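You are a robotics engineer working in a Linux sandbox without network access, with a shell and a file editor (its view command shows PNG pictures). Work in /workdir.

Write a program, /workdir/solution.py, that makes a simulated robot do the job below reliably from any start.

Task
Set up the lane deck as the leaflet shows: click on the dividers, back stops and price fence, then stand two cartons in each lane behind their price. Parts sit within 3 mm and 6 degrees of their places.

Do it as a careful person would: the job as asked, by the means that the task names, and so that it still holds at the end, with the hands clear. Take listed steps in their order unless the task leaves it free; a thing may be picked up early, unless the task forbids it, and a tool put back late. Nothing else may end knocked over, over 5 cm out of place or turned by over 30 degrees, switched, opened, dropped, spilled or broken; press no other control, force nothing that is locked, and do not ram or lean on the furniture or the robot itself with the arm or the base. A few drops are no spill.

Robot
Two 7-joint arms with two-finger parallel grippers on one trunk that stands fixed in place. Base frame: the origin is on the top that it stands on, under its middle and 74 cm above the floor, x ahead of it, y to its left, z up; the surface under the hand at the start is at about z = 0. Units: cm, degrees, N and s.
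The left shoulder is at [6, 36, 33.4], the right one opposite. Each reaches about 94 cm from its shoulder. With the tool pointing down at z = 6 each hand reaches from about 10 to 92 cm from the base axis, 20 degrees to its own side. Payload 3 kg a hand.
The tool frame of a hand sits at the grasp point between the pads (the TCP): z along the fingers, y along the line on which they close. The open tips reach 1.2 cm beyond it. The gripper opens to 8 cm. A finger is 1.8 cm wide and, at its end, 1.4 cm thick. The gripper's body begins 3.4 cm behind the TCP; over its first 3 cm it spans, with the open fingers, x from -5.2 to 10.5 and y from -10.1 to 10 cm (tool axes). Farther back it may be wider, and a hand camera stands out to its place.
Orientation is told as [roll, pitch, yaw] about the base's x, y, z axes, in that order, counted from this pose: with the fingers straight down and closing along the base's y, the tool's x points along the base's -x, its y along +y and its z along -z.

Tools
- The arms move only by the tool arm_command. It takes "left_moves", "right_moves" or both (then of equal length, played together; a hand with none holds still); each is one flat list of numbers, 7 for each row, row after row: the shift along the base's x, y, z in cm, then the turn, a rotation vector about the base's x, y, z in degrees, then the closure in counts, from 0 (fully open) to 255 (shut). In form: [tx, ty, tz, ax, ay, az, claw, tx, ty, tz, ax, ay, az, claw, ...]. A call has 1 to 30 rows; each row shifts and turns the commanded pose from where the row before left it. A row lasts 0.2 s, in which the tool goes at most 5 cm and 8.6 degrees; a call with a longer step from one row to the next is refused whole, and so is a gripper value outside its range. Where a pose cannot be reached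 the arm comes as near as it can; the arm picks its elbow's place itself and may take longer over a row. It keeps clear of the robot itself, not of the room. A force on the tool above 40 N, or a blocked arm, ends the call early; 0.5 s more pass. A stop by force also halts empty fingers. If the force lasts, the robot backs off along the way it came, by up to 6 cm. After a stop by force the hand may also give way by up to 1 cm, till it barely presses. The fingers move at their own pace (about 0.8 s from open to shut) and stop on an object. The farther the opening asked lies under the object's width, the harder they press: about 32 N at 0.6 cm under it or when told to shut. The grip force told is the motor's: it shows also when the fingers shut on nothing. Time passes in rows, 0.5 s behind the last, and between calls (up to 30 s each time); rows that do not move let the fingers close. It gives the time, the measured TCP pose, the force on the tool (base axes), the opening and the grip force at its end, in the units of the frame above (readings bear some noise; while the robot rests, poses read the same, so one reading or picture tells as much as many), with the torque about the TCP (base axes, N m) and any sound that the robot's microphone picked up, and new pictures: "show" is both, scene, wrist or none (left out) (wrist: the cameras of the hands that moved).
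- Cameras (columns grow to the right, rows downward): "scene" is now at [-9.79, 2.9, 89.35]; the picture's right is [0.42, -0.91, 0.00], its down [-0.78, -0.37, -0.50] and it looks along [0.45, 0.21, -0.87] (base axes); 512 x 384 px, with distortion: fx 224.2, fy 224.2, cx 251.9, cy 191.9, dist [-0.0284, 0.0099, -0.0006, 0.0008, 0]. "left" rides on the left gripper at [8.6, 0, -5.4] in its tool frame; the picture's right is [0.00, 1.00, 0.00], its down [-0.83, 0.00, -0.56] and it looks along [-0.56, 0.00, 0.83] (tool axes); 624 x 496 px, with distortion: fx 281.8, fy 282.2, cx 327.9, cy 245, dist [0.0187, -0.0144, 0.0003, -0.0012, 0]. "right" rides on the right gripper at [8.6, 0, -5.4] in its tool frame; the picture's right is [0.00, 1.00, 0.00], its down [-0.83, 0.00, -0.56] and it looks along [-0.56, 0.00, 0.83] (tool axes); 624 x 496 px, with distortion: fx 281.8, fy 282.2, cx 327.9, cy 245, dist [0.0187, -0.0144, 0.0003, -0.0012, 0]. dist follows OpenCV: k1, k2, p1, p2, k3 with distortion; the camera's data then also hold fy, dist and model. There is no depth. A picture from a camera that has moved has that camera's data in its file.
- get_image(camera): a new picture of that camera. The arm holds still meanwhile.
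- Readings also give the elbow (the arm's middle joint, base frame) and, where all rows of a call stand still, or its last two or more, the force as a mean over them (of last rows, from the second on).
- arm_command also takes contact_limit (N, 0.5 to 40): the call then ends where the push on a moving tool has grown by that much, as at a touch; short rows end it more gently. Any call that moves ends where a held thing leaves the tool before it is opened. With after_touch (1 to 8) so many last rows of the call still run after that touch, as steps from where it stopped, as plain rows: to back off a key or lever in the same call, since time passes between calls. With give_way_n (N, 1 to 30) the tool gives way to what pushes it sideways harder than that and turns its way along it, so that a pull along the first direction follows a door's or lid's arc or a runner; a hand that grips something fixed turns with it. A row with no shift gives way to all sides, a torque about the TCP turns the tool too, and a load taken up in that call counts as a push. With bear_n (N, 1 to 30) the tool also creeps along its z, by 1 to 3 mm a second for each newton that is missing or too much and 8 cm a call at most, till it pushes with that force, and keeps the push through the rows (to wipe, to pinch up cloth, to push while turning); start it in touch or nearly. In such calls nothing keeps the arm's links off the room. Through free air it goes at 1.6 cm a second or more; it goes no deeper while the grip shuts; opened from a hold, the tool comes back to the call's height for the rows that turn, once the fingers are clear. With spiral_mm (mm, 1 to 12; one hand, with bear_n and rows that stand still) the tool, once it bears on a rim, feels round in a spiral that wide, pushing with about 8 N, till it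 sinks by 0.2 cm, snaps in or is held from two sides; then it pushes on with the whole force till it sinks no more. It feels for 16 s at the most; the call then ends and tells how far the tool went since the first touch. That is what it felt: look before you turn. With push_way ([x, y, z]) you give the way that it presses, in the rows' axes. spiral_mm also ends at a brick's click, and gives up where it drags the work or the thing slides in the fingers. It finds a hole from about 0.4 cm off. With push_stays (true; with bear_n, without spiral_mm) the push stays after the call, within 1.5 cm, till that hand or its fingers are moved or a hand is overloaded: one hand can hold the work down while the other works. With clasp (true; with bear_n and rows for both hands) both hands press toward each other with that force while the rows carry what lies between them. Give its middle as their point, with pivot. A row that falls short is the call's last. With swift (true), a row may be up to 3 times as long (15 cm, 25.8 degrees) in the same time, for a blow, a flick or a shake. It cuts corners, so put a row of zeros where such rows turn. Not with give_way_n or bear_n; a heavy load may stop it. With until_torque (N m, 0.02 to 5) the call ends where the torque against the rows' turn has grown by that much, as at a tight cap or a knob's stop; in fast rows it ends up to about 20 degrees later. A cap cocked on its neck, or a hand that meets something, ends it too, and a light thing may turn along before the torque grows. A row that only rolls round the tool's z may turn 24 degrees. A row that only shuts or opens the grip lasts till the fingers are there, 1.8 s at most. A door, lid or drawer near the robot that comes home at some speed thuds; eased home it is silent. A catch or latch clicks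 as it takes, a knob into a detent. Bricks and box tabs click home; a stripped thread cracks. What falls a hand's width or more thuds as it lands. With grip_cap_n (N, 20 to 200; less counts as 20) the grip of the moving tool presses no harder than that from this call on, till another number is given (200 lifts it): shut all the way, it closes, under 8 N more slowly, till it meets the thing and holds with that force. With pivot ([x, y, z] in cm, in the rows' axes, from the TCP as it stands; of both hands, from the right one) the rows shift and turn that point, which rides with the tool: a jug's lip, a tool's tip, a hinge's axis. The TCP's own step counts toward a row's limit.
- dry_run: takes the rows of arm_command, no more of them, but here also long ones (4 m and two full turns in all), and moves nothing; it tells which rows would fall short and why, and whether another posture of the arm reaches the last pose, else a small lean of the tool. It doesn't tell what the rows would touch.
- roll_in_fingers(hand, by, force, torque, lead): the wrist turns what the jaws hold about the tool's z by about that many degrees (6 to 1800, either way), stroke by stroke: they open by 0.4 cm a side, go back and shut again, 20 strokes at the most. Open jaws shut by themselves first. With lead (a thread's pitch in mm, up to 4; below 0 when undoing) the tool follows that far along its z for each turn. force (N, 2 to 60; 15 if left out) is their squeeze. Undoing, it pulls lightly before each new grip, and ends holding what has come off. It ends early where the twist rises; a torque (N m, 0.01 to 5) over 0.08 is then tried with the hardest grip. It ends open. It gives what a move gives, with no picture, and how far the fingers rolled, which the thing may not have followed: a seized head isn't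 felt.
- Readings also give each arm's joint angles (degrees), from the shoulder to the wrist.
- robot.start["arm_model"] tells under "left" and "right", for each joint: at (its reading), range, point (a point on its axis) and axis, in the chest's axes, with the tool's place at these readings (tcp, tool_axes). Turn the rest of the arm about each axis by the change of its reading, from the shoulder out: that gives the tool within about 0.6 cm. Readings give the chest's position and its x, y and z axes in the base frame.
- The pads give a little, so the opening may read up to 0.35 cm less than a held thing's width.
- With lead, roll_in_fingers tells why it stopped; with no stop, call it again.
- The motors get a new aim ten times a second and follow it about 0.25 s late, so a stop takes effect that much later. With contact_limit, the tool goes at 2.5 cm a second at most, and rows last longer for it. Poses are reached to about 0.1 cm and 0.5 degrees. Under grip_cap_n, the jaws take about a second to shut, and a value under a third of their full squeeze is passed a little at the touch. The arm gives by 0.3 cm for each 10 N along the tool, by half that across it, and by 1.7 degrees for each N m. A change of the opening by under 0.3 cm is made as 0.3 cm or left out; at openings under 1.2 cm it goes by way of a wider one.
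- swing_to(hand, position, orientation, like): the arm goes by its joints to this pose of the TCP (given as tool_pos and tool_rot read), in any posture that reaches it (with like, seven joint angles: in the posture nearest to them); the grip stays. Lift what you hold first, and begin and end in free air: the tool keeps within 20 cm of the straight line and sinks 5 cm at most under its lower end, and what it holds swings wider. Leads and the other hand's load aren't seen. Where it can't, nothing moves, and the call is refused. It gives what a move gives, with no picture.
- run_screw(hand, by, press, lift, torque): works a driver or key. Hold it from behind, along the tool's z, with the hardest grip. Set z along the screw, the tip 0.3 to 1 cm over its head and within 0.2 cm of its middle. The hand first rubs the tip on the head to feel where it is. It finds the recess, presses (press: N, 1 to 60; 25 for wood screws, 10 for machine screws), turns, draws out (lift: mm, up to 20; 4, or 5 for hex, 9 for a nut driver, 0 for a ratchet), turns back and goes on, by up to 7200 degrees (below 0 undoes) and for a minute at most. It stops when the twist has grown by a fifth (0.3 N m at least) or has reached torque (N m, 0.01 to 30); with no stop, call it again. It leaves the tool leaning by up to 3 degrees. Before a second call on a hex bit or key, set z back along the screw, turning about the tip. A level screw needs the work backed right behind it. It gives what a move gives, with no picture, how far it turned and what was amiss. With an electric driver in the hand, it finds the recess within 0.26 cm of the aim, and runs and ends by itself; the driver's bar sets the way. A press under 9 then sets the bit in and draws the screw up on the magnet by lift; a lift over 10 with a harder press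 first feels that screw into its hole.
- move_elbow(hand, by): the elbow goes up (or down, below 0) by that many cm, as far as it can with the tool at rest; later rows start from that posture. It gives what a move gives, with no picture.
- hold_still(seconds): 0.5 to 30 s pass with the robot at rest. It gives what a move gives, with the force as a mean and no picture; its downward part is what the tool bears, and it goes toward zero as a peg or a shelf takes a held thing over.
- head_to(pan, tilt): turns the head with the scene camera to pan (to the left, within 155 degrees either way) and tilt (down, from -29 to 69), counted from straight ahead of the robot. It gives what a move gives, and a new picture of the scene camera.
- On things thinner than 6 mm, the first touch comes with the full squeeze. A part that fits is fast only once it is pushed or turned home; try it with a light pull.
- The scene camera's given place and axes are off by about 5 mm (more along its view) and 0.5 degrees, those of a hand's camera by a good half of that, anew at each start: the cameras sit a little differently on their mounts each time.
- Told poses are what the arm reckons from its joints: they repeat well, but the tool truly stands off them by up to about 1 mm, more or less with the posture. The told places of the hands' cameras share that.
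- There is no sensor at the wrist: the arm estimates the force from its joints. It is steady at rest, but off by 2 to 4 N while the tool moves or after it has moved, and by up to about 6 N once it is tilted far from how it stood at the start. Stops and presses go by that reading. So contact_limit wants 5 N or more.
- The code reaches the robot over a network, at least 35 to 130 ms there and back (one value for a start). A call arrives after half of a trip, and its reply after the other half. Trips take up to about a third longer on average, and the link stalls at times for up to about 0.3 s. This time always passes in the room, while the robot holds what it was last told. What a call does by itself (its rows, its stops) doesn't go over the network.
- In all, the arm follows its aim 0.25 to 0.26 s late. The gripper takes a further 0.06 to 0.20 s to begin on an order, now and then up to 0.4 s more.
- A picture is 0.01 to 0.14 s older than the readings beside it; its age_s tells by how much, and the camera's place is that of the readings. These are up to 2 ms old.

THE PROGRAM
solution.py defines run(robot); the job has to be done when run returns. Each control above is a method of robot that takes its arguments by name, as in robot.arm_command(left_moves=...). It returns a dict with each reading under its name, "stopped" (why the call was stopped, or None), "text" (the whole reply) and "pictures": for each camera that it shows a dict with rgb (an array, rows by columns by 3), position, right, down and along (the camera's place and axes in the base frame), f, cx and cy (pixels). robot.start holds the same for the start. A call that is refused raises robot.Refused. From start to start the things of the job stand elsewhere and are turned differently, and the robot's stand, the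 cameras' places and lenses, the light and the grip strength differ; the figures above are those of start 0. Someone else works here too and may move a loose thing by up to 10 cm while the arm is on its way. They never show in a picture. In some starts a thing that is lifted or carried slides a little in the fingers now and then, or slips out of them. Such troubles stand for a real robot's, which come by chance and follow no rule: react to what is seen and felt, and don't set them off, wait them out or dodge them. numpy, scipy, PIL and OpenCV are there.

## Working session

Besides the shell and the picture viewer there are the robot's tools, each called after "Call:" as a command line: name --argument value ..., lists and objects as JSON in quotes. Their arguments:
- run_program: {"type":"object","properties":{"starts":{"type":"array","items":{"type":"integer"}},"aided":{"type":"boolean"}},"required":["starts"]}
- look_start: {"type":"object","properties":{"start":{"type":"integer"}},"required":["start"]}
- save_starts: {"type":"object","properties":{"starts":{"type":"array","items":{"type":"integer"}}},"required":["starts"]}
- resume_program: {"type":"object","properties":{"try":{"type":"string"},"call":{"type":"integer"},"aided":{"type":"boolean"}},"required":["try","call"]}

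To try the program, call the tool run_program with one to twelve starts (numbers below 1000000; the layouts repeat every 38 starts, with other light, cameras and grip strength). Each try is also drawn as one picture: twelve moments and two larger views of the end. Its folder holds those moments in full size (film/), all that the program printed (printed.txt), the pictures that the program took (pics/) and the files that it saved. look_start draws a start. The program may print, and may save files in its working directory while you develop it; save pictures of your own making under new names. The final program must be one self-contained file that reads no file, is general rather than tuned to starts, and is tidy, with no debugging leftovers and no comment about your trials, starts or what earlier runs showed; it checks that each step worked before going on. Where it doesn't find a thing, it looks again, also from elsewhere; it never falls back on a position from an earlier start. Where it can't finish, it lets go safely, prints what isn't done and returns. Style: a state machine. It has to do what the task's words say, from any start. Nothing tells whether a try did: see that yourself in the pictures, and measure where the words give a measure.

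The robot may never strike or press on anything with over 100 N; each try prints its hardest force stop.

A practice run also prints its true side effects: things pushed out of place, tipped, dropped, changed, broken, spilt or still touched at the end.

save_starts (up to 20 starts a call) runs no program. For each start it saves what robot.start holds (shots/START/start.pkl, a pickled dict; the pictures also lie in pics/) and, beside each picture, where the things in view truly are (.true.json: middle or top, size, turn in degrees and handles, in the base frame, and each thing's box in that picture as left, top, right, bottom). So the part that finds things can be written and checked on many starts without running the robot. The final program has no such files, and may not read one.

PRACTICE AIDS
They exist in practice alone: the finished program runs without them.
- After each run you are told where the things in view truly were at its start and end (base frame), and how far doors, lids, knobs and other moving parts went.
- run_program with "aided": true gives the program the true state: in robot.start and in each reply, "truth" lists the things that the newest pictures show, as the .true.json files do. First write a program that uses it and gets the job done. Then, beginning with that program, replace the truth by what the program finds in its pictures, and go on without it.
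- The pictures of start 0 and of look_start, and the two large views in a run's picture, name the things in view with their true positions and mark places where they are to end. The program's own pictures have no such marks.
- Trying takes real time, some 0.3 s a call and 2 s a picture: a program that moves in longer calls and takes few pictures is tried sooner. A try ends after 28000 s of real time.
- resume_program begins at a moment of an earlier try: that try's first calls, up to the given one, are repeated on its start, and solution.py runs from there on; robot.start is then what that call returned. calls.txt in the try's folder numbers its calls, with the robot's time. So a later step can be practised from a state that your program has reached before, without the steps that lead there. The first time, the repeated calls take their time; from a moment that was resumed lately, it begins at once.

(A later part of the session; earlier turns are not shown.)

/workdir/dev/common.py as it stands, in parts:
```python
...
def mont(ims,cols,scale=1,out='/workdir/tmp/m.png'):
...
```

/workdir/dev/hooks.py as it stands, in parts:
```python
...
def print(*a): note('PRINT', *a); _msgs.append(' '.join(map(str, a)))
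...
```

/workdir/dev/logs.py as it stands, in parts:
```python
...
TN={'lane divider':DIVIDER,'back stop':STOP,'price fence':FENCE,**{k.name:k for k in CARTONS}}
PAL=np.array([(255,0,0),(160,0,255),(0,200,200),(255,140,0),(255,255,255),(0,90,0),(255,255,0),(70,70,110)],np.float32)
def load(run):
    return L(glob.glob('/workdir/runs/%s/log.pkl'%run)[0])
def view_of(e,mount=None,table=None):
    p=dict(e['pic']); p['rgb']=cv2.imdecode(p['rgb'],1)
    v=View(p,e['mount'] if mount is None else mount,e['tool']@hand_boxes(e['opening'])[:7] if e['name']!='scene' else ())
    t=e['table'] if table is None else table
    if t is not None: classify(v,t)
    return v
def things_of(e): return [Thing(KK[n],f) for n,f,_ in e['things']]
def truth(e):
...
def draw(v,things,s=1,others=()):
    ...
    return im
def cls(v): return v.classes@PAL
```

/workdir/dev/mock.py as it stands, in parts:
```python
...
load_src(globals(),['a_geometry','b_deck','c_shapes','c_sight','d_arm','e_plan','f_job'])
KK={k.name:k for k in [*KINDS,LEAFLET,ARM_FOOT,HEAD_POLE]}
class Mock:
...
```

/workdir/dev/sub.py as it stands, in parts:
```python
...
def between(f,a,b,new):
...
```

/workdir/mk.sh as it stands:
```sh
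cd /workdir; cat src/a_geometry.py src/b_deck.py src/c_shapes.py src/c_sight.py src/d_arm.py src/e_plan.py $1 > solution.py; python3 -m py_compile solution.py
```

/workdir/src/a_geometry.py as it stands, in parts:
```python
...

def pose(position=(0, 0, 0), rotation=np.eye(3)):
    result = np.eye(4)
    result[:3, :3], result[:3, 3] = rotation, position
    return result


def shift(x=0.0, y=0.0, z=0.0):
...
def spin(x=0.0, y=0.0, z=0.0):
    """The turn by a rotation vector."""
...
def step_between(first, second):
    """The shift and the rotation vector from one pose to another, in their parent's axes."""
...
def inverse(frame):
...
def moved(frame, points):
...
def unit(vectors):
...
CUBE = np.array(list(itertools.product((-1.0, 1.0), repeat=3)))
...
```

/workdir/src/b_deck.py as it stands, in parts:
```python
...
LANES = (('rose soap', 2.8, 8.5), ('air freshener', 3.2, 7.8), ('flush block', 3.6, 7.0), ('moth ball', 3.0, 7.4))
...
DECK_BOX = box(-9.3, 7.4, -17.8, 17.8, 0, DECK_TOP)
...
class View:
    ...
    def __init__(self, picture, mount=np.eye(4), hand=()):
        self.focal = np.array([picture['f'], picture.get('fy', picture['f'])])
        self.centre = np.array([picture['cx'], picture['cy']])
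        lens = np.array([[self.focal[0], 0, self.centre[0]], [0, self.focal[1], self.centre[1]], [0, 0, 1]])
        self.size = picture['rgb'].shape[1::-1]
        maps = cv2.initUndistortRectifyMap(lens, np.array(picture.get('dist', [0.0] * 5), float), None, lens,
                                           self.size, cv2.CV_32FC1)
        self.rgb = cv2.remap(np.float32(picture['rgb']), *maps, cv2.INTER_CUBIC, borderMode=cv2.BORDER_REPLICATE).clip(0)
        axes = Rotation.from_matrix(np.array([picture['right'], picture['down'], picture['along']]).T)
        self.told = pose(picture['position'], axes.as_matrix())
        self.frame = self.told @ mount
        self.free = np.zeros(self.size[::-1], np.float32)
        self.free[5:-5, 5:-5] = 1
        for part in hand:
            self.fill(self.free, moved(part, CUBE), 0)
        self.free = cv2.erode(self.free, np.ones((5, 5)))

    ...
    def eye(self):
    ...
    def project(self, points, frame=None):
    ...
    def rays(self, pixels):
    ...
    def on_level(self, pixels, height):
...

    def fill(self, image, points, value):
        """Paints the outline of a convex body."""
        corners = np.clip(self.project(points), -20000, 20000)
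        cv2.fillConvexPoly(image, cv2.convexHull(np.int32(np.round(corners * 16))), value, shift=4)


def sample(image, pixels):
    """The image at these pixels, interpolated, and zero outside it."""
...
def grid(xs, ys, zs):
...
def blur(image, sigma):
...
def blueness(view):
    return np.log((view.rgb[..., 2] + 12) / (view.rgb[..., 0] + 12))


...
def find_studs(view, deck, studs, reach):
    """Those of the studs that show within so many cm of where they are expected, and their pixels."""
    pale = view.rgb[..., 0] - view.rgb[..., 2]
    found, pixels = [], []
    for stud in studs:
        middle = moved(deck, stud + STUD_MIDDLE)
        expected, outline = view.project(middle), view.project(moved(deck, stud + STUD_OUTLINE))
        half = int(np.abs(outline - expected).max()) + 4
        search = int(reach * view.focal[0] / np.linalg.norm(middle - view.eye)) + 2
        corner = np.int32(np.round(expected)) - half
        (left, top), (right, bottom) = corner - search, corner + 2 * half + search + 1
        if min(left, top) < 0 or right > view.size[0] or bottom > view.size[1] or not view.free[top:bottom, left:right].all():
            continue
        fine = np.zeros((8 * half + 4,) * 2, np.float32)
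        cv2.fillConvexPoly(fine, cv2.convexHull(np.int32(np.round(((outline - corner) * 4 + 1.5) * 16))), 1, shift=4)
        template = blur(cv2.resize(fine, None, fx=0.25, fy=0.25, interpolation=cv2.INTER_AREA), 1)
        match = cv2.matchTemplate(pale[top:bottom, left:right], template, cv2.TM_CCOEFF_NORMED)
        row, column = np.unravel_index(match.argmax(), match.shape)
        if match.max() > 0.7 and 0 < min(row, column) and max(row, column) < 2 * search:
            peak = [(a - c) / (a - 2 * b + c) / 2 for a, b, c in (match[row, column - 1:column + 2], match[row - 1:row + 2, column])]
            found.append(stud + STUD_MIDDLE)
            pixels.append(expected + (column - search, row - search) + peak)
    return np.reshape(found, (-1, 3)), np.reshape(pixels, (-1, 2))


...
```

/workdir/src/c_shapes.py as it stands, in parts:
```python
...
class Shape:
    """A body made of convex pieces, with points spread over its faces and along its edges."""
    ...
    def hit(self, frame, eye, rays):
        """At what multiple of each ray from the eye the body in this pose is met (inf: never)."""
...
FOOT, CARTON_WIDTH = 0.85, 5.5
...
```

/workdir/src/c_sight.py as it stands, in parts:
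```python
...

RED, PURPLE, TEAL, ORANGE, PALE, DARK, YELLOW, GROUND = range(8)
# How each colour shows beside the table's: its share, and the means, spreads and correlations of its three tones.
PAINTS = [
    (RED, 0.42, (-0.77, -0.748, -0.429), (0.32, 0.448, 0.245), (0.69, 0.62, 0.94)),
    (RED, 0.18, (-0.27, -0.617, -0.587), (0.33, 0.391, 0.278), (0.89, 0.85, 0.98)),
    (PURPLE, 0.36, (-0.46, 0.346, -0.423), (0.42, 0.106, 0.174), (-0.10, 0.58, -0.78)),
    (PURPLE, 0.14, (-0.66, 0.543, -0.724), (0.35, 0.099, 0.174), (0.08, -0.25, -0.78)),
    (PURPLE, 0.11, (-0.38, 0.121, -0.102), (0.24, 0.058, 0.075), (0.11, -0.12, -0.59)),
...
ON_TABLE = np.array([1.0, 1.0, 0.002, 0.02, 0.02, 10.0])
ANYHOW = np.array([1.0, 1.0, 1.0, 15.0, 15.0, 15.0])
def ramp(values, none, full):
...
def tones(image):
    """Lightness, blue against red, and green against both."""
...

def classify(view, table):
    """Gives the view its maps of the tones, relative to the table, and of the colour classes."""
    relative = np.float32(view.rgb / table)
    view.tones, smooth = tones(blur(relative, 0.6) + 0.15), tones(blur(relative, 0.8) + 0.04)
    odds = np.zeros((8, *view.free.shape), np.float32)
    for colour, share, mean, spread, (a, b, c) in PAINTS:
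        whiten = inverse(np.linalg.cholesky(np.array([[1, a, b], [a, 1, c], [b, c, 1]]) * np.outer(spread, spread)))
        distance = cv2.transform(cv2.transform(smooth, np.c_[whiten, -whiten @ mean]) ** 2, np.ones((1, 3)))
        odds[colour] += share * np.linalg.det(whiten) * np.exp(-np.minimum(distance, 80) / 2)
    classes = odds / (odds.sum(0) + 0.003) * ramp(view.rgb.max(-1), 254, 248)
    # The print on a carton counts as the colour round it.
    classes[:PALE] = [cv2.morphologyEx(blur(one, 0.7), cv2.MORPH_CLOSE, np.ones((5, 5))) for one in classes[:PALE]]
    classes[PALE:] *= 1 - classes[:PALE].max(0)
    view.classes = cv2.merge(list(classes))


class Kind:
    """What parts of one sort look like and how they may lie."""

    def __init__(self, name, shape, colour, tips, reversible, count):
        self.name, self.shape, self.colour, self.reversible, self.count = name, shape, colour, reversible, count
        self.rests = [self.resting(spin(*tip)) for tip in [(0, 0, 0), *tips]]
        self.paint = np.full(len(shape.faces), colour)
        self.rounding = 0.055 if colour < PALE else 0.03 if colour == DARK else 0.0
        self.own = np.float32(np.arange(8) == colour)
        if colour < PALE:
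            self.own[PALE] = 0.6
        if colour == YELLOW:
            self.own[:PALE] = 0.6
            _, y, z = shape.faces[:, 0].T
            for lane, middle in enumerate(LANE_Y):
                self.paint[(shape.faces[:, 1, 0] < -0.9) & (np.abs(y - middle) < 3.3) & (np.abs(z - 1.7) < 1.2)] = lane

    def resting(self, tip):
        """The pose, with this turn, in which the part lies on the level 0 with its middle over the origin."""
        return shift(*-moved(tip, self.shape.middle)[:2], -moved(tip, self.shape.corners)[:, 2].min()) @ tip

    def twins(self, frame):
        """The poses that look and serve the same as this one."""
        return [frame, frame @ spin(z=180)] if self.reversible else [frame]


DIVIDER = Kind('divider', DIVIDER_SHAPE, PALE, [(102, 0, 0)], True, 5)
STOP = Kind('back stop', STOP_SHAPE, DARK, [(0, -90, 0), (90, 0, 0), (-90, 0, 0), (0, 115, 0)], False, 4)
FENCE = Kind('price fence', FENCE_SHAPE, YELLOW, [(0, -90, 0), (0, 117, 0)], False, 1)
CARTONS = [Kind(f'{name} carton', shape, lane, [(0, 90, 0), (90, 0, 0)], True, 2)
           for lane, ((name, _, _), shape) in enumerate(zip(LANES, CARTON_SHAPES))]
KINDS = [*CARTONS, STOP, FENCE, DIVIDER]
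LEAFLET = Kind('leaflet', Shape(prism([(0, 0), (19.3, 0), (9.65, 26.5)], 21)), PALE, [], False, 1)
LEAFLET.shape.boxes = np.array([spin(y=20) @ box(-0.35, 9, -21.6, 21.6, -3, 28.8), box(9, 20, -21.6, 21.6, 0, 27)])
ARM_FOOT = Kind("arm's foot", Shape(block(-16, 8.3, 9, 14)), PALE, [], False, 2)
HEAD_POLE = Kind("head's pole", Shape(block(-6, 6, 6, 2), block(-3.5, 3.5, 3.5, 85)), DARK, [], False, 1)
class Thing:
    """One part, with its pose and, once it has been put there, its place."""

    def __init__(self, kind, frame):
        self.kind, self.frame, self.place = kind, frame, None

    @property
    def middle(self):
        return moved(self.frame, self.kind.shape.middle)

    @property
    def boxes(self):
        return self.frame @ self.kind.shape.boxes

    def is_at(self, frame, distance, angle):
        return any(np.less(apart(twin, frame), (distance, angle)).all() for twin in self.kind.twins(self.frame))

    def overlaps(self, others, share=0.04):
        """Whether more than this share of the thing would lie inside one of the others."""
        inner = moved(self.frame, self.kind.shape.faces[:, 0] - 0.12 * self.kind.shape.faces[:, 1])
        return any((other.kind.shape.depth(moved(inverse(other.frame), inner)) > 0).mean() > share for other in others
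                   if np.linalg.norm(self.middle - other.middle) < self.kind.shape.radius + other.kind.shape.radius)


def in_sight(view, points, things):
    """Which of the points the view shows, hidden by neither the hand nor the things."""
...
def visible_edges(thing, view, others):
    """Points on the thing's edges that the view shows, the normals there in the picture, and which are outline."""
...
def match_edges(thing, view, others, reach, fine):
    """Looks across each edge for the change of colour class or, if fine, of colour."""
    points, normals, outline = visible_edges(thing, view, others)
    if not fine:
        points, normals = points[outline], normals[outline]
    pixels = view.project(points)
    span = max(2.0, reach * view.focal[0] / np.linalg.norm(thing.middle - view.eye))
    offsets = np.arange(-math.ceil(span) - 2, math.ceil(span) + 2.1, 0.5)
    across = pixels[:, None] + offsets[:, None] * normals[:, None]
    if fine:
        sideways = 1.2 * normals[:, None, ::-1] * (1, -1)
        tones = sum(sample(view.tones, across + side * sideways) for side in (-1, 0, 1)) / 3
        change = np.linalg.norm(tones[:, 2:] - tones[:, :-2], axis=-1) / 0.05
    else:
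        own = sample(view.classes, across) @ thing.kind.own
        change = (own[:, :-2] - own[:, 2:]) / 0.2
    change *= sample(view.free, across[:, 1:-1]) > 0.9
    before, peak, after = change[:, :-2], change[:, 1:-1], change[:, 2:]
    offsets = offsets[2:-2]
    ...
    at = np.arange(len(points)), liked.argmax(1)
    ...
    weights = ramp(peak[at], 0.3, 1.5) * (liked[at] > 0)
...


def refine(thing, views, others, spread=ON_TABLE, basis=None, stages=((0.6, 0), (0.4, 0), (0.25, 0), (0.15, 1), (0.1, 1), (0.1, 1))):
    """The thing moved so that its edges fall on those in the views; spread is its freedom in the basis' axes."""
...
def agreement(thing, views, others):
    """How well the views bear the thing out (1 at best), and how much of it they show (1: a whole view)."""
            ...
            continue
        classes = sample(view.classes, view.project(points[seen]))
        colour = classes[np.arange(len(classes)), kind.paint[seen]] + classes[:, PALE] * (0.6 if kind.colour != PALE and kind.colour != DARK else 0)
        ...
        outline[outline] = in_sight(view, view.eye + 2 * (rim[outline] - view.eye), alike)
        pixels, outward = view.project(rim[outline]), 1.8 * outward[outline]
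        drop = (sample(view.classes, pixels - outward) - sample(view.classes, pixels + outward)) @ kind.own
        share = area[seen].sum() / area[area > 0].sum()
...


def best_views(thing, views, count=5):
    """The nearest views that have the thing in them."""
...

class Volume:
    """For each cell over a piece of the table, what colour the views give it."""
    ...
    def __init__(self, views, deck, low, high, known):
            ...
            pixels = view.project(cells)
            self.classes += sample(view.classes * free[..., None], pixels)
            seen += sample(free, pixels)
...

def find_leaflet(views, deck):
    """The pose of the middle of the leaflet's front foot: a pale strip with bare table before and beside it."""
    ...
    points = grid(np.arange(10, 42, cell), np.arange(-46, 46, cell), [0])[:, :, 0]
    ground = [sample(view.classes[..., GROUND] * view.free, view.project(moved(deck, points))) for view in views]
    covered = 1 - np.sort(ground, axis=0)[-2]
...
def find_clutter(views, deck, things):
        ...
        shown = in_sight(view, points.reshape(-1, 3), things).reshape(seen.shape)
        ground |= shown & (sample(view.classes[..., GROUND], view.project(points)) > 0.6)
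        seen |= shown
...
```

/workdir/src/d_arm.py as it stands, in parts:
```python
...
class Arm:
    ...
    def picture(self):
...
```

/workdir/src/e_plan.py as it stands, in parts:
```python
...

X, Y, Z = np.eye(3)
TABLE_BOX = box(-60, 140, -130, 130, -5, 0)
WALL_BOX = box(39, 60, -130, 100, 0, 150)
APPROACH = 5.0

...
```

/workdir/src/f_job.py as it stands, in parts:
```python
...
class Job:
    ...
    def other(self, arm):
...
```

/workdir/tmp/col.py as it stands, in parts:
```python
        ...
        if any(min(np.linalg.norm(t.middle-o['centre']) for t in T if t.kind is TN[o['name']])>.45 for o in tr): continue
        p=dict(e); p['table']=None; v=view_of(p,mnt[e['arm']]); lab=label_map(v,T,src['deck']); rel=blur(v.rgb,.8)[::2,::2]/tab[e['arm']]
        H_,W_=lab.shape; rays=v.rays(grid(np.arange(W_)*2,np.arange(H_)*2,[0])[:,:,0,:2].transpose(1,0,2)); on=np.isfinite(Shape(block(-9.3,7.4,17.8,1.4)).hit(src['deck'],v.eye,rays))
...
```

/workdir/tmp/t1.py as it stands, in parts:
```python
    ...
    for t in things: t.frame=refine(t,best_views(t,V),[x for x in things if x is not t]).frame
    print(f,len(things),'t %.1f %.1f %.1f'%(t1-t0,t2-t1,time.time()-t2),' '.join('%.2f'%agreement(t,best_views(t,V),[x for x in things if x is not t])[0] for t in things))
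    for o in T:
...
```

```bash
cd /workdir && python3 - <<'E'
from dev.sub import *
sub(S,"RED, PURPLE, TEAL, ORANGE, PALE, DARK, YELLOW, GROUND = range(8)","RED, PURPLE, TEAL, ORANGE, PALE, DARK, YELLOW, GROUND, DECK_BLUE = range(9)")
between(S,'def classify(','class Kind:','''def classify(view, table, deck):
    """Gives the view its maps of the tones, relative to the table, and of the colour classes."""
    relative = np.float32(view.rgb / table)
    view.tones, smooth = tones(blur(relative, 0.6) + 0.15), tones(blur(relative, 0.8) + 0.04)
    odds = np.zeros((9, *view.free.shape), np.float32)
    for colour, share, mean, spread, (a, b, c) in PAINTS:
        whiten = inverse(np.linalg.cholesky(np.array([[1, a, b], [a, 1, c], [b, c, 1]]) * np.outer(spread, spread)))
        distance = cv2.transform(cv2.transform(smooth, np.c_[whiten, -whiten @ mean]) ** 2, np.ones((1, 3)))
        odds[colour] += share * np.linalg.det(whiten) * np.exp(-np.minimum(distance, 80) / 2)
    on_deck = np.zeros_like(view.free)
    view.fill(on_deck, moved(deck @ DECK_BOX, CUBE), 1)
    odds[GROUND] = odds[GROUND] * (1 - 0.95 * cv2.erode(on_deck, np.ones((7, 7))))
    odds[GROUND] += odds[DECK_BLUE] * (0.05 + 0.95 * cv2.dilate(on_deck, np.ones((7, 7))))
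    classes = odds[:DECK_BLUE] / (odds[:DECK_BLUE].sum(0) + 0.003) * ramp(view.rgb.max(-1), 254, 248)
    # The print on a carton counts as the colour round it.
    classes[:PALE] = [cv2.morphologyEx(blur(one, 0.7), cv2.MORPH_CLOSE, np.ones((5, 5))) for one in classes[:PALE]]
    classes[PALE:] *= 1 - classes[:PALE].max(0)
    view.classes = cv2.merge(list(np.uint8(255 * classes.clip(0, 1))))


''')
sub(B,'''    def fill(self, image''','''    def colours(self, pixels):
        return sample(self.classes, pixels) / np.float32(255)

    def fill(self, image''')
sub(B,"self.rgb = cv2.remap(np.float32(picture['rgb']), *maps, cv2.INTER_CUBIC, borderMode=cv2.BORDER_REPLICATE).clip(0)","self.rgb = cv2.remap(np.uint8(picture['rgb']), *maps, cv2.INTER_CUBIC, borderMode=cv2.BORDER_REPLICATE)")
sub(B,"np.log((view.rgb[..., 2] + 12) / (view.rgb[..., 0] + 12))","np.log((np.float32(view.rgb[..., 2]) + 12) / (np.float32(view.rgb[..., 0]) + 12))")
sub(B,"pale = view.rgb[..., 0] - view.rgb[..., 2]","pale = np.float32(view.rgb[..., 0]) - view.rgb[..., 2]")
sub(S,"ramp(view.rgb.max(-1), 254, 248)","ramp(np.float32(view.rgb.max(-1)), 254, 248)")
sub(S,"sample(view.classes, across)","view.colours(across)")
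sub(S,"classes = sample(view.classes, view.project(points[seen]))","classes = view.colours(view.project(points[seen]))")
sub(S,"(sample(view.classes, pixels - outward) - sample(view.classes, pixels + outward))","(view.colours(pixels - outward) - view.colours(pixels + outward))")
sub(S,"sample(view.classes[..., GROUND] * view.free, view","sample(view.classes[..., GROUND] * view.free / 255, view")
sub(S,"sample(view.classes[..., GROUND], view.project(points)) > 0.6","view.colours(view.project(points))[..., GROUND] > 0.6")
sub(S,"sample(view.classes * free[..., None], pixels)","sample(view.classes * free[..., None] / 255, pixels)")
sub('dev/logs.py',"if t is not None: classify(v,t)","if t is not None: classify(v,t,e['deck'] if deck is None else deck)")
sub('dev/logs.py',"def view_of(e,mount=None,table=None)","def view_of(e,mount=None,table=None,deck=None)")
sub('dev/logs.py',"v.classes@PAL","v.classes@PAL/255")
sub('tmp/col.py',"blur(v.rgb,.8)","blur(np.float32(v.rgb),.8)")
E
cat > tmp/ag.py <<'E'
from dev.logs import *
rng=np.random.default_rng(0); P={}; N={}
for r in sys.argv[1:]:
    for i,e in enumerate(load(r)):
        if e['name']!='approach': continue
        T=things_of(e); t=T[e['move'][0]]; O=[x for x in T if x is not t]; tr=[o for o in truth(e) if TN.get(o['name']) is t.kind]
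        if not tr or min(np.linalg.norm(t.middle-o['centre']) for o in tr)>.4: continue
        v=view_of(e); s=refine(t,[v],O); a=agreement(s,[v],O)[0]; k=t.kind.name.split()[-1]; P.setdefault(k,[]).append(a)
        if a<.55: print(r,i,t.kind.name,'%.2f'%a)
        for d in (1.5,3):
            for ax in (0,1):
                g=Thing(t.kind,t.frame@shift(*np.eye(3)[ax]*d*rng.choice([-1,1]))); f=refine(g,[v],O)
                if f.is_at(g.frame,.8,8) and not f.is_at(s.frame,.3,3): N.setdefault((k,d,'xy'[ax]),[]).append(agreement(f,[v],O)[0])
for k,a in P.items(): print(k,len(a),np.percentile(a,[0,10,50,100]))
for k,a in sorted(N.items()): print(k,len(a),np.percentile(a,[50,90,100]))
E
python3 -m tmp.ag 018_start1 018_start2 018_start6 018_start7 018_start12 017_start5
```

```text
018_start1 67 air freshener carton 0.52
018_start1 73 air freshener carton 0.52
018_start1 79 air freshener carton 0.51
018_start1 85 air freshener carton 0.51
018_start1 91 air freshener carton 0.54
divider 38 [0.9  0.91 0.96 1.  ]
stop 15 [0.74 0.84 0.96 0.99]
carton 37 [0.51 0.53 0.9  1.  ]
('carton', 1.5, 'x') 10 [0.07 0.24 0.28]
('carton', 1.5, 'y') 34 [0.32 0.4  0.63]
('carton', 3, 'x') 27 [0.04 0.31 0.44]
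('carton', 3, 'y') 36 [0.09 0.18 0.26]
('divider', 1.5, 'x') 27 [0.75 0.8  0.82]
('divider', 1.5, 'y') 37 [-0.19 -0.04  0.08]
('divider', 3, 'x') 26 [0.53 0.68 0.7 ]
('divider', 3, 'y') 37 [-0.4  -0.07  0.96]
('stop', 1.5, 'x') 15 [-0.14  0.05  0.13]
('stop', 1.5, 'y') 14 [0.51 0.6  0.67]
('stop', 3, 'x') 15 [-0.49 -0.45 -0.43]
('stop', 3, 'y') 14 [-0.01  0.24  0.27]
```

```bash
cd /workdir && cat > tmp/d1.py <<'E'
from dev.logs import *
e=load('018_start1')[67]; T=things_of(e); t=T[e['move'][0]]; O=[x for x in T if x is not t]; v=view_of(e); s=refine(t,[v],O)
rim,out,ol=visible_edges(s,v,O); print(len(rim),ol.sum(),step_between(t.frame,s.frame))
px=v.project(rim[ol]); a=v.colours(px-1.8*out[ol])@s.kind.own; b=v.colours(px+1.8*out[ol])@s.kind.own; print(a,b)
mont([draw(v,[s],3,O)[750:1300,750:1250],cv2.resize(cls(v),None,fx=3,fy=3)[750:1300,750:1250]],2)
E
python3 -m tmp.d1
```

```text
60 60 [-0.07 -0.05 -0.    0.   -0.   -0.96]
[1.   1.   1.   1.   1.   1.   1.   0.96 0.73 0.31 0.13 0.16 0.23 0.2  0.15 0.11 0.17 0.18 0.69 1.   1.   1.   1.   1.   1.   1.   1.   1.   1.   1.   1.   1.   1.   1.   1.   0.99 0.92 0.82 0.79
 0.58 0.69 1.   1.   1.   1.   1.   1.   1.   1.   1.   1.   1.   1.   1.   1.   1.   1.   1.   1.   1.  ] [0.75 0.78 0.84 0.85 0.89 0.91 0.93 0.94 0.95 0.95 0.92 0.89 0.85 0.86 0.79 0.73 0.69 0.72 0.64 0.7  0.8  0.82 0.87 0.86 0.81 0.79 0.8  0.83 0.86 0.84 0.65 0.77 0.77 0.81 0.78 0.75 0.8  0.75 0.65
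 0.6  0.57 0.72 0.77 0.76 0.76 0.75 0.75 0.76 0.77 0.74 0.72 0.67 0.58 0.61 0.58 0.57 0.57 0.54 0.53 0.45]
```

```bash
cd /workdir && python3 - <<'E'
from dev.sub import *
sub(S,'''    # The print on a carton counts as the colour round it.
    classes[:PALE] = [cv2.morphologyEx(blur(one, 0.7), cv2.MORPH_CLOSE, np.ones((5, 5))) for one in classes[:PALE]]
''','''    # The print on a carton counts as the colour round it, and strong colours bleed a pixel over their edges.
    classes[:PALE] = [cv2.erode(cv2.dilate(blur(one, 0.7), np.ones((5, 5))), np.ones((7, 7))) for one in classes[:PALE]]
''')
sub(S,"1.8 * outward[outline]","2 * outward[outline]")
E
python3 -m tmp.ag 018_start1 018_start2 018_start6 018_start7 018_start12 017_start5 | head -5; cat > tmp/v3.py <<'E'
from dev.logs import *
log=load(sys.argv[1]); I=[i for i,e in enumerate(log) if e['name']=='search_near'][int(sys.argv[2]):][:6]; print(I,[(o['name'],o['centre'],o['tilt']) for o in truth(log[I[0]]) if o.get('tilt')])
mont([view_of(log[i]).rgb for i in I],3,.7)
E
python3 -m tmp.v3 018_start7 0
```

```text
divider 38 [0.9  0.91 0.97 1.  ]
stop 15 [0.75 0.84 0.96 0.99]
carton 37 [0.71 0.74 0.96 1.  ]
('carton', 1.5, 'x') 11 [0.1  0.27 0.34]
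('carton', 1.5, 'y') 33 [0.34 0.41 0.46]
[26, 27, 28, 29, 30] [('lane divider', [32.3, 28.3, 0.9], 86)]
```

View /workdir/tmp/m.png

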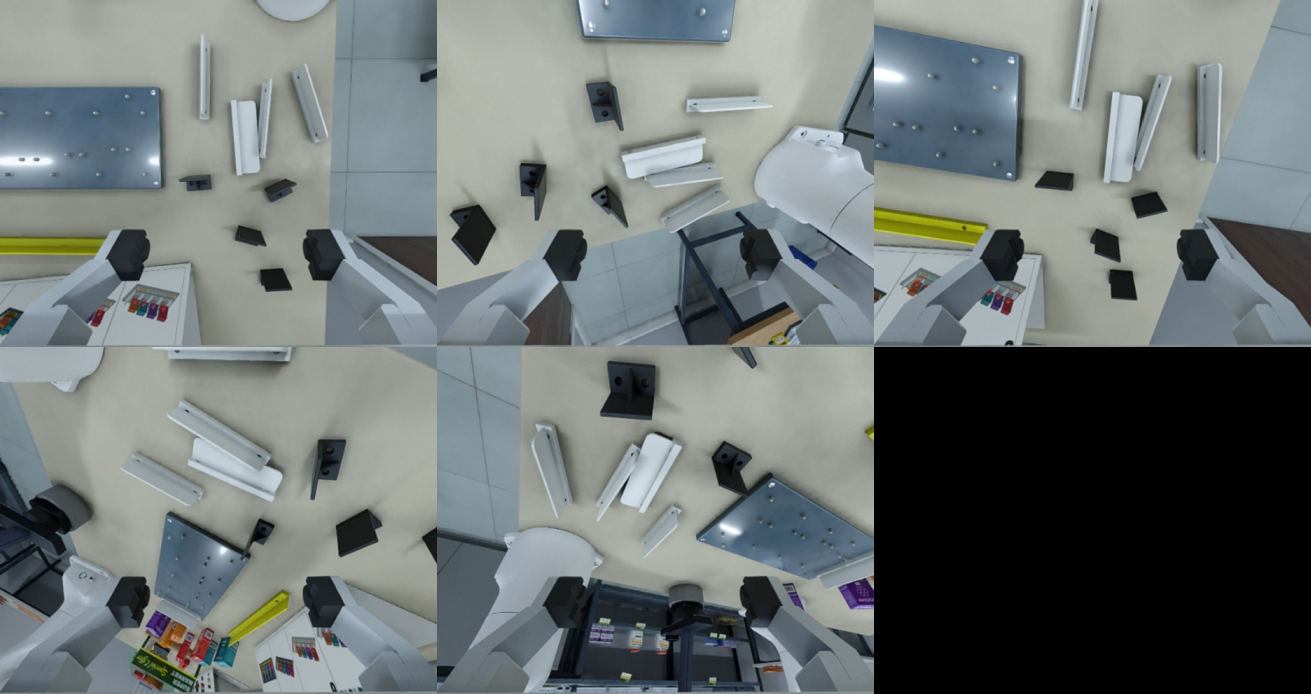

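```bash
cd /workdir && cat > tmp/faces.py <<'E'
from dev.logs import *
log=load('018_start1'); best={}
first=next(e for e in log if e['things'] and len(e['things'])>20); tab={e['arm']:e['table'] for e in log if e.get('table') is not None}; mnt={e['arm']:e['mount'] for e in log if e['name']!='scene'}
T=things_of(first); S=36
for i,e in enumerate(log[:92]):
    if e['name']=='scene' or 22<i<66: continue
    p=dict(e); p['table']=None; v=view_of(p,mnt[e['arm']]); TT=T if i<22 else things_of(e)
    for t in TT:
        if t.kind not in CARTONS or min(np.linalg.norm(t.middle-u.middle) for u in T if u.kind is t.kind)>.5: continue
        idx=int(np.argmin([np.linalg.norm(t.middle-u.middle) for u in T])); _,d,h=LANES[t.kind.colour]; fr=T[idx].frame
        for name,n,w,off in (('-x',(-1,0,0),5.5,d/2),('+x',(1,0,0),5.5,d/2),('-y',(0,-1,0),d,2.75),('+y',(0,1,0),d,2.75)):
            n=np.array(n,float); a=np.cross((0,0,1),n); g=grid(np.arange(8.5,0,-1/S),np.arange(-w/2,w/2,1/S),[0])[:,:,0]
            P=moved(fr,n*off+g[...,1:2]*a+g[...,:1]*(0,0,1)); c=P[::8,::8].reshape(-1,3); c=c[c[:,2]<h]; r=v.eye-c.mean(0)
            q=in_sight(v,c,[x for x in TT if x is not t]).mean()**4*(unit(r)@(fr[:3,:3]@n))/np.linalg.norm(r)
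            if q>best.get((idx,name),(0,))[0]: best[idx,name]=(q,sample(v.rgb,v.project(P)))
ims=[]
for idx in range(0,8):
    ims.append(np.hstack([best.get((idx,n),(0,np.zeros((306,50,3))))[1] for n in ('-x','+x','-y','+y')]))
mont(ims,2,.9)
E
python3 -m tmp.faces
```

```text
(no output)
```

View /workdir/tmp/m.png

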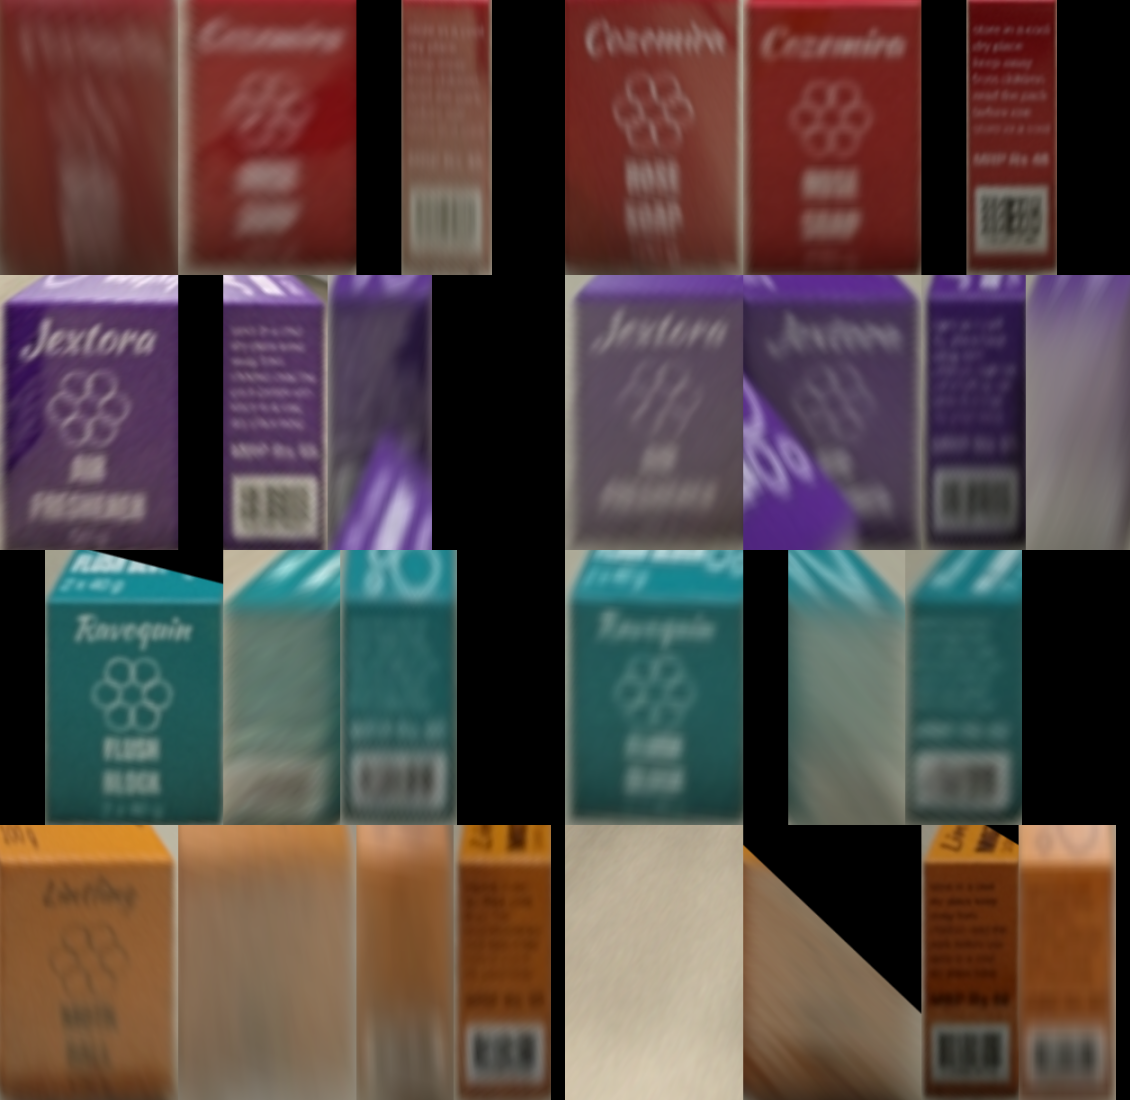

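```bash
cd /workdir && python3 - <<'E'
from dev.sub import *
sub(S,'''        self.own = np.float32(np.arange(8) == colour)
        if colour < PALE:
            self.own[PALE] = 0.6
''','''        self.own = np.float32(np.arange(8) == colour)
        if colour < PALE:
            self.own[PALE] = 0.6
''')
sub(S,'''(np.abs(z - 1.7) < 1.2)] = lane
''','''(np.abs(z - 1.7) < 1.2)] = lane
        self.shows = np.float32(self.own > 0)
''')
sub(S,'''ARM_FOOT = Kind(''','''LEAFLET.shows[:] = 1
DECK = Kind('deck', Shape(moved(DECK_BOX, CUBE)), GROUND, [], False, 1)
ARM_FOOT = Kind(''')
sub(S,'''        return [frame, frame @ spin(z=180)] if self.reversible else [frame]
''','''        return [frame, frame @ spin(z=180)] if self.reversible else [frame]

    def laid_down(self, frame):
        """The pose at rest on the table that is nearest to this one."""
        rests = [twin for rest in self.rests for twin in self.twins(rest)]
        rest = max(rests, key=lambda rest: rest[2, :3] @ frame[2, :3])
        turn = frame[:3, :3] @ rest[:3, :3].T
        yaw = math.degrees(math.atan2(turn[1, 0] - turn[0, 1], turn[0, 0] + turn[1, 1]))
        return shift(*moved(frame, self.shape.middle)[:2]) @ spin(z=yaw) @ rest
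''')
sub(S,"[(0, 90, 0), (90, 0, 0)], True, 2)","[(0, 90, 0), (90, 0, 0), (180, 0, 0)], True, 2)")
sub(S,'''    def is_at(self''','''    @property
    def upright(self):
        return self.frame[2, 2] > 0.995

    def is_at(self''')
between(S,'class Volume:','def find_leaflet(','''def relocate(thing, views, others):
    """The thing where the views bear it out best, at or a little beside its pose, and how well they do."""
    best, worth = thing, -np.inf
    for aside, ahead in ((0, 0), (0, 1.2), (0, -1.2), (1.2, 0), (-1.2, 0), (0, 2.4), (0, -2.4), (2.4, 0), (-2.4, 0)):
        way = unit(thing.frame[:3, np.abs(thing.frame[2, :3]).argmin()] * (1, 1, 0))
        seen = refine(Thing(thing.kind, shift(*ahead * way + aside * np.cross(Z, way)) @ thing.frame), views, others)
        score = agreement(seen, views, others)[0]
        if score > worth + 0.04:
            best, worth = seen, score
        if worth > 0.88:
            break
    return best, worth


def render(view, things):
    """For each pixel, the depth at which it meets one of the things, and the colours that it may then have."""
    depth, expected = np.full(view.free.shape, 999, np.float32), np.zeros((*view.free.shape, 8), np.float32)
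    for thing in things:
        outline = np.zeros_like(depth)
        view.fill(outline, moved(thing.frame, thing.kind.shape.corners), 1)
        rows, columns = np.nonzero(outline)
        hits = thing.kind.shape.hit(thing.frame, view.eye, view.rays(np.c_[columns, rows]))
        nearer = hits < depth[rows, columns]
        depth[rows[nearer], columns[nearer]], expected[rows[nearer], columns[nearer]] = hits[nearer], thing.kind.shows
    expected[..., GROUND] = 1
    return cv2.erode(depth, np.ones((3, 3))), cv2.dilate(expected, np.ones((5, 5)))


class Volume:
    """For each cell over a piece of the table, the colours that the views give it: new ones, and those of what is behind."""

    CELL, HEIGHT = 0.4, 12

    def __init__(self, views, deck, low, high, known):
        self.frame = deck @ shift(*low, self.CELL / 2)
        counts = np.int32(np.r_[np.subtract(high, low), self.HEIGHT] / self.CELL)
        self.new, self.behind = np.zeros((2, *counts, 8), np.uint16)
        for view in views:
            depth, expected = render(view, known)
            maps = [np.uint8(view.classes * view.free[..., None] * share) for share in (1 - expected, expected)]
            for layer in range(counts[2]):
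                cells = moved(self.frame, grid(*map(np.arange, counts[:2]), [layer])[:, :, 0] * self.CELL)
                pixels = view.project(cells)
                pixels[(cells - view.eye) @ view.frame[:3, 2] > sample(depth, pixels)] = -9
                for total, colours in zip((self.new, self.behind), maps):
                    total[:, :, layer] += sample(colours, pixels)

    def filled(self, kind, colours):
        """How well each cell fits a part of the kind: 1 where all views give it these colours, down to -2."""
        against = np.einsum('...c,c', self.behind, 1 - kind.shows, dtype=np.float32)
        return (np.einsum('...c,c', self.new, colours, dtype=np.float32) - 2 * against) / (self.new.sum(-1, np.float32) + against + 128)


class Search:
    """Finds the parts of one kind, beyond the known things, in a volume."""

    def __init__(self, kind, volume, views, known):
        self.kind, self.volume, self.views, self.known = kind, volume, views, list(known)
        self.cells = np.argwhere(volume.filled(kind, np.float32(np.arange(8) == kind.colour)) > 0.2)
        self.pad = math.ceil((kind.shape.radius + 1) / volume.CELL) + 4
        self.fill = np.pad(volume.filled(kind, kind.own), ((self.pad,) * 2, (self.pad,) * 2, (1, 12)))
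        self.fill[..., 0] = -1
        self.strides = np.array(self.fill.strides) // self.fill.itemsize
        faces = kind.shape.faces[np.linspace(0, len(kind.shape.faces) - 1, 70).astype(int)]
        self.probes = np.array([faces[:, 0] + depth * faces[:, 1] for depth in (-0.12, 0.9)]).reshape(-1, 3)

    def indices(self, frames):
        """Where in the flattened volume the probes fall, for poses in the volume's frame."""
        cells = np.round((self.probes @ frames[..., :3, :3].swapaxes(-1, -2) + frames[..., None, :3, 3]) / self.volume.CELL)
        return np.clip(np.int32(cells) + (self.pad, self.pad, 1), 0, np.subtract(self.fill.shape, 1)) @ self.strides

    def score(self, indices):
        """How well a pose fills cells of the part's colour and leaves those round it free."""
        inner, outer = np.split(self.fill.ravel()[indices], 2, axis=-1)
        return inner.mean(-1) - 0.8 * np.maximum(outer, 0).mean(-1)

    def rest_poses(self, level):
        """The best poses at rest on a level, as (score, pose in the volume's frame)."""
        columns = np.zeros(self.volume.new.shape[:2], np.uint8)
        columns[tuple(self.cells[:, :2].T)] = 1
        columns, found = np.argwhere(cv2.dilate(columns, np.ones((7, 7)))), []
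        for rest in self.kind.rests[:3 if self.kind in CARTONS else None]:
            half_turn = self.kind in CARTONS or self.kind.reversible and rest[2, 2] > 0.5
            for yaw in np.arange(0, 180 if half_turn else 360, min(10, 28 / self.kind.shape.radius)):
                frame = shift(z=level - self.volume.CELL / 2) @ spin(z=yaw) @ rest
                scores = self.score((columns @ self.strides[:2])[:, None] + self.indices(frame))
                for _ in range(self.kind.count + 1):
                    at = scores.argmax()
                    found.append((scores[at], shift(*columns[at] * self.volume.CELL) @ frame))
                    scores[np.abs(columns - columns[at]).max(1) < 5] = -9
        return sorted(found, key=lambda guess: -guess[0])

    def tumbled_poses(self):
        """The best poses at any tilt, reached by small steps from level and from random ones."""
        random, shape = np.random.default_rng(0), self.kind.shape
        frames = np.tile(np.eye(4), (6000, 1, 1))
        frames[:, :3, :3] = Rotation.from_quat(random.normal(size=(len(frames), 4))).as_matrix()
        frames[:, :3, 3] = random.choice(self.cells, len(frames)) * self.volume.CELL - frames[:, :3, :3] @ shape.middle
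        frames = np.array([*frames[np.argsort(-self.score(self.indices(frames)))[:120]],
                           *(frame for level in (0, 1.4, 3, 5.4) for _, frame in self.rest_poses(level)[:20])])
        squares = shape.faces[:, 0].var(0)
        for stride in np.geomspace(1, 0.15, 14):
            steps = np.tile(np.eye(4), (len(frames), 20, 1, 1))
            turns = random.normal(size=(len(frames) * 19, 3)) * 0.6 * stride / np.sqrt(squares.sum() - squares)
            steps[:, 1:, :3, :3] = Rotation.from_rotvec(turns).as_matrix().reshape(-1, 19, 3, 3)
            steps[:, 1:, :3, 3] = random.normal(size=(len(frames), 19, 3)) * 0.6 * stride
            tried = (frames @ shift(*shape.middle))[:, None] @ steps @ shift(*-shape.middle)
            scores = self.score(self.indices(tried))
            frames = tried[np.arange(len(frames)), scores.argmax(1)]
        return sorted(zip(scores.max(1), frames), key=lambda guess: -guess[0])

    def fits(self, poses, count, spread):
        """So many different ones of the poses fitted to the views, as (agreement, thing)."""
        guesses = []
        for score, frame in poses:
            guess = Thing(self.kind, self.volume.frame @ frame)
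            if score < 0.05 or len(guesses) == count:
                break
            if not any(guess.is_at(frame, 1.5, 25) for other in guesses for frame in (other.frame, upended(other).frame)) \\
                    and not guess.overlaps(self.known, 0.2):
                guesses.append(guess)
        return [self.fit(guess, spread) for guess in guesses]

    def fit(self, guess, spread):
        near = best_views(guess, self.views)
        guess = refine(guess, near, self.known, spread)
        score, shown = agreement(guess, near, self.known)
        return score * min(1.0, shown / 0.6), guess

    def take(self, fits, wanted, least):
        """Adds the best of the fits to the known things, and gives them."""
        found = []
        for score, guess in sorted(fits, key=lambda fit: -fit[0]):
            if len(found) < wanted and score > least and not guess.overlaps(self.known):
                found.append(right_way_up(guess, self.views, self.known))
                self.known.append(found[-1])
        return found

    def find(self, wanted, likely=()):
        """Up to so many parts, in likely poses, at rest on the table or, failing that, anyhow."""
        if not len(self.cells):
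            return []
        level = self.fits(self.rest_poses(0), 5 * wanted + 7, ON_TABLE)
        level += [self.fit(Thing(self.kind, frame), ON_TABLE) for frame in likely]
        tilted = [self.fit(guess, ANYHOW) for score, guess in level if score > 0.4]
        if sum(score > 0.85 for score, _ in level) < wanted + 1:
            tilted += self.fits(self.tumbled_poses(), 4 * wanted + 10, ANYHOW)
        for _, guess in tilted:
            laid = self.kind.laid_down(guess.frame)
            if guess.is_at(laid, 0.4, 8) and not any(other.is_at(laid, 0.4, 4) for _, other in level):
                level.append(self.fit(Thing(self.kind, laid), ON_TABLE))
        return self.take(level + [(score - 0.05, guess) for score, guess in tilted if guess.lowest > -0.25], wanted, 0.45)


def upended(thing):
    """A carton with its ends exchanged; any other part as it is."""
    middle = shift(*thing.kind.shape.middle)
    return Thing(thing.kind, thing.frame @ middle @ spin(x=180) @ inverse(middle)) if thing.kind in CARTONS else thing


def right_way_up(thing, views, others):
    """The thing, or the same upended if the bar codes, which lie low on a carton's narrow sides, say so."""
    if thing.kind not in CARTONS:
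        return thing
    thing = max(thing, upended(thing), key=lambda one: one.frame[2, 2])
    votes = 0.0
    for view, side in itertools.product(views, (1, -1)):
        patches = grid((-0.8, 0, 0.8), [side * (CARTON_WIDTH / 2 + 0.01)], np.array((0.3, 0.5, 1.5, 1.7)) * thing.kind.shape.middle[2])
        points = moved(thing.frame, patches.reshape(-1, 3))
        facing = side * unit(view.eye - points.mean(0)) @ thing.frame[:3, 1]
        if facing > 0.25 and in_sight(view, points, others).all():
            chroma = np.linalg.norm(sample(view.tones, view.project(points))[:, 1:] - (0.08, 0), axis=1).reshape(3, 2, 2).mean((0, 2))
            votes += facing * (chroma[1] - chroma[0]) / chroma.sum()
    return upended(thing) if votes < -0.3 * thing.frame[2, 2] else thing


''')
sub(S,'''    @property
    def upright(self):''','''    @property
    def lowest(self):
        return moved(self.frame, self.kind.shape.corners)[:, 2].min()

    @property
    def upright(self):''')
sub(P,"X, Y, Z = np.eye(3)\n","")
sub('src/a_geometry.py',"def pose(","X, Y, Z = np.eye(3)\n\n\ndef pose(")
sub('dev/logs.py',"LEAFLET,ARM_FOOT","LEAFLET,DECK,ARM_FOOT"); sub('dev/mock.py',"LEAFLET,ARM_FOOT","LEAFLET,DECK,ARM_FOOT")
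E
cat > tmp/s1.py <<'E'
# re-run each search_near of a log offline
from dev.logs import *
import itertools
ims=[]
for r in sys.argv[1:]:
    log=load(r)
    for name,g in itertools.groupby(enumerate(log),lambda x:(x[1]['name'],x[1]['things'] and len(x[1]['things']))):
        g=list(g)
        if name[0]!='search_near': continue
        g=g[:5]; V=[view_of(e) for _,e in g]; e=g[0][1]; T=things_of(e); deck=e['deck']
        if not any(t.kind is DECK for t in T): T.append(Thing(DECK,deck))
        c=moved(inverse(deck),V[0].on_level(V[0].centre+(0,-40),1))[:2]; t0=time.time()
        miss={k:k.count-sum(t.kind is k for t in T) for k in KINDS}; miss={k:n for k,n in miss.items() if n}
        if not miss: continue
        vol=Volume(V,deck,c-20,c+20,T); t1=time.time(); tr={tuple(o['centre']):o for _,e in g for o in truth(e) if o['name'] in TN}.values()
        for k,n in miss.items():
            F=Search(k,vol,V,T).find(n)
            for t in F:
                o=min([o for o in tr if TN[o['name']] is k] or [dict(centre=[0,0,0],tilt=-1)],key=lambda o:np.linalg.norm(t.middle-o['centre']))
                print(r,g[0][0],k.name,t.middle,'err',t.middle-o['centre'],'tilt %.1f true %s'%(np.degrees(np.arccos(np.clip(t.frame[2,2],-1,1))),o['tilt']),'agree %.2f %.1f'%agreement(t,V,T),'t %.1f %.1f'%(t1-t0,time.time()-t1))
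            if len(F)<n: print(r,g[0][0],k.name,'NOT FOUND')
            T+=F
E
python3 -m tmp.s1 018_start7 018_start2 015_start4 018_start1
```

```text
018_start7 26 divider [32.34 28.27  1.  ] err [ 0.04 -0.03  0.1 ] tilt 85.8 true 86 agree 0.94 4.6 t 0.6 4.2
018_start2 35 divider [25.01 39.31  2.  ] err [-0.09  0.01 -0.  ] tilt 0.0 true 0 agree 0.97 4.6 t 0.5 3.7
018_start2 69 flush block carton [ 49.58 -31.23   3.5 ] err [-0.12  0.07 -0.  ] tilt 0.0 true 0 agree 0.86 5.0 t 0.6 2.2
015_start4 26 divider [25.07 15.81  3.05] err [-0.03 -0.09 -0.05] tilt 10.3 true 10 agree 0.95 2.6 t 0.3 1.7
015_start4 30 divider [28.17 19.14  1.21] err [-0.03 -0.06 -0.09] tilt 103.4 true 104 agree 0.97 2.8 t 0.3 2.6
015_start4 39 divider [31.83 39.62  2.  ] err [ 0.03 -0.08 -0.  ] tilt 0.0 true 0 agree 0.98 2.6 t 0.2 3.4
018_start1 68 air freshener carton [ 24.31 -26.34   3.9 ] err [-0.09  0.06 -0.  ] tilt 0.0 true 0 agree 0.95 5.0 t 0.6 2.9
018_start1 74 air freshener carton [ 24.31 -26.33   3.9 ] err [-0.09  0.07 -0.  ] tilt 0.0 true 0 agree 0.95 5.0 t 0.5 1.1
018_start1 80 air freshener carton [ 24.33 -26.34   3.9 ] err [-0.07  0.06 -0.  ] tilt 0.0 true 0 agree 0.94 5.0 t 0.5 2.6
018_start1 86 air freshener carton [ 24.31 -26.34   3.9 ] err [-0.09  0.06 -0.  ] tilt 0.0 true 0 agree 0.94 5.0 t 0.5 2.9
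```

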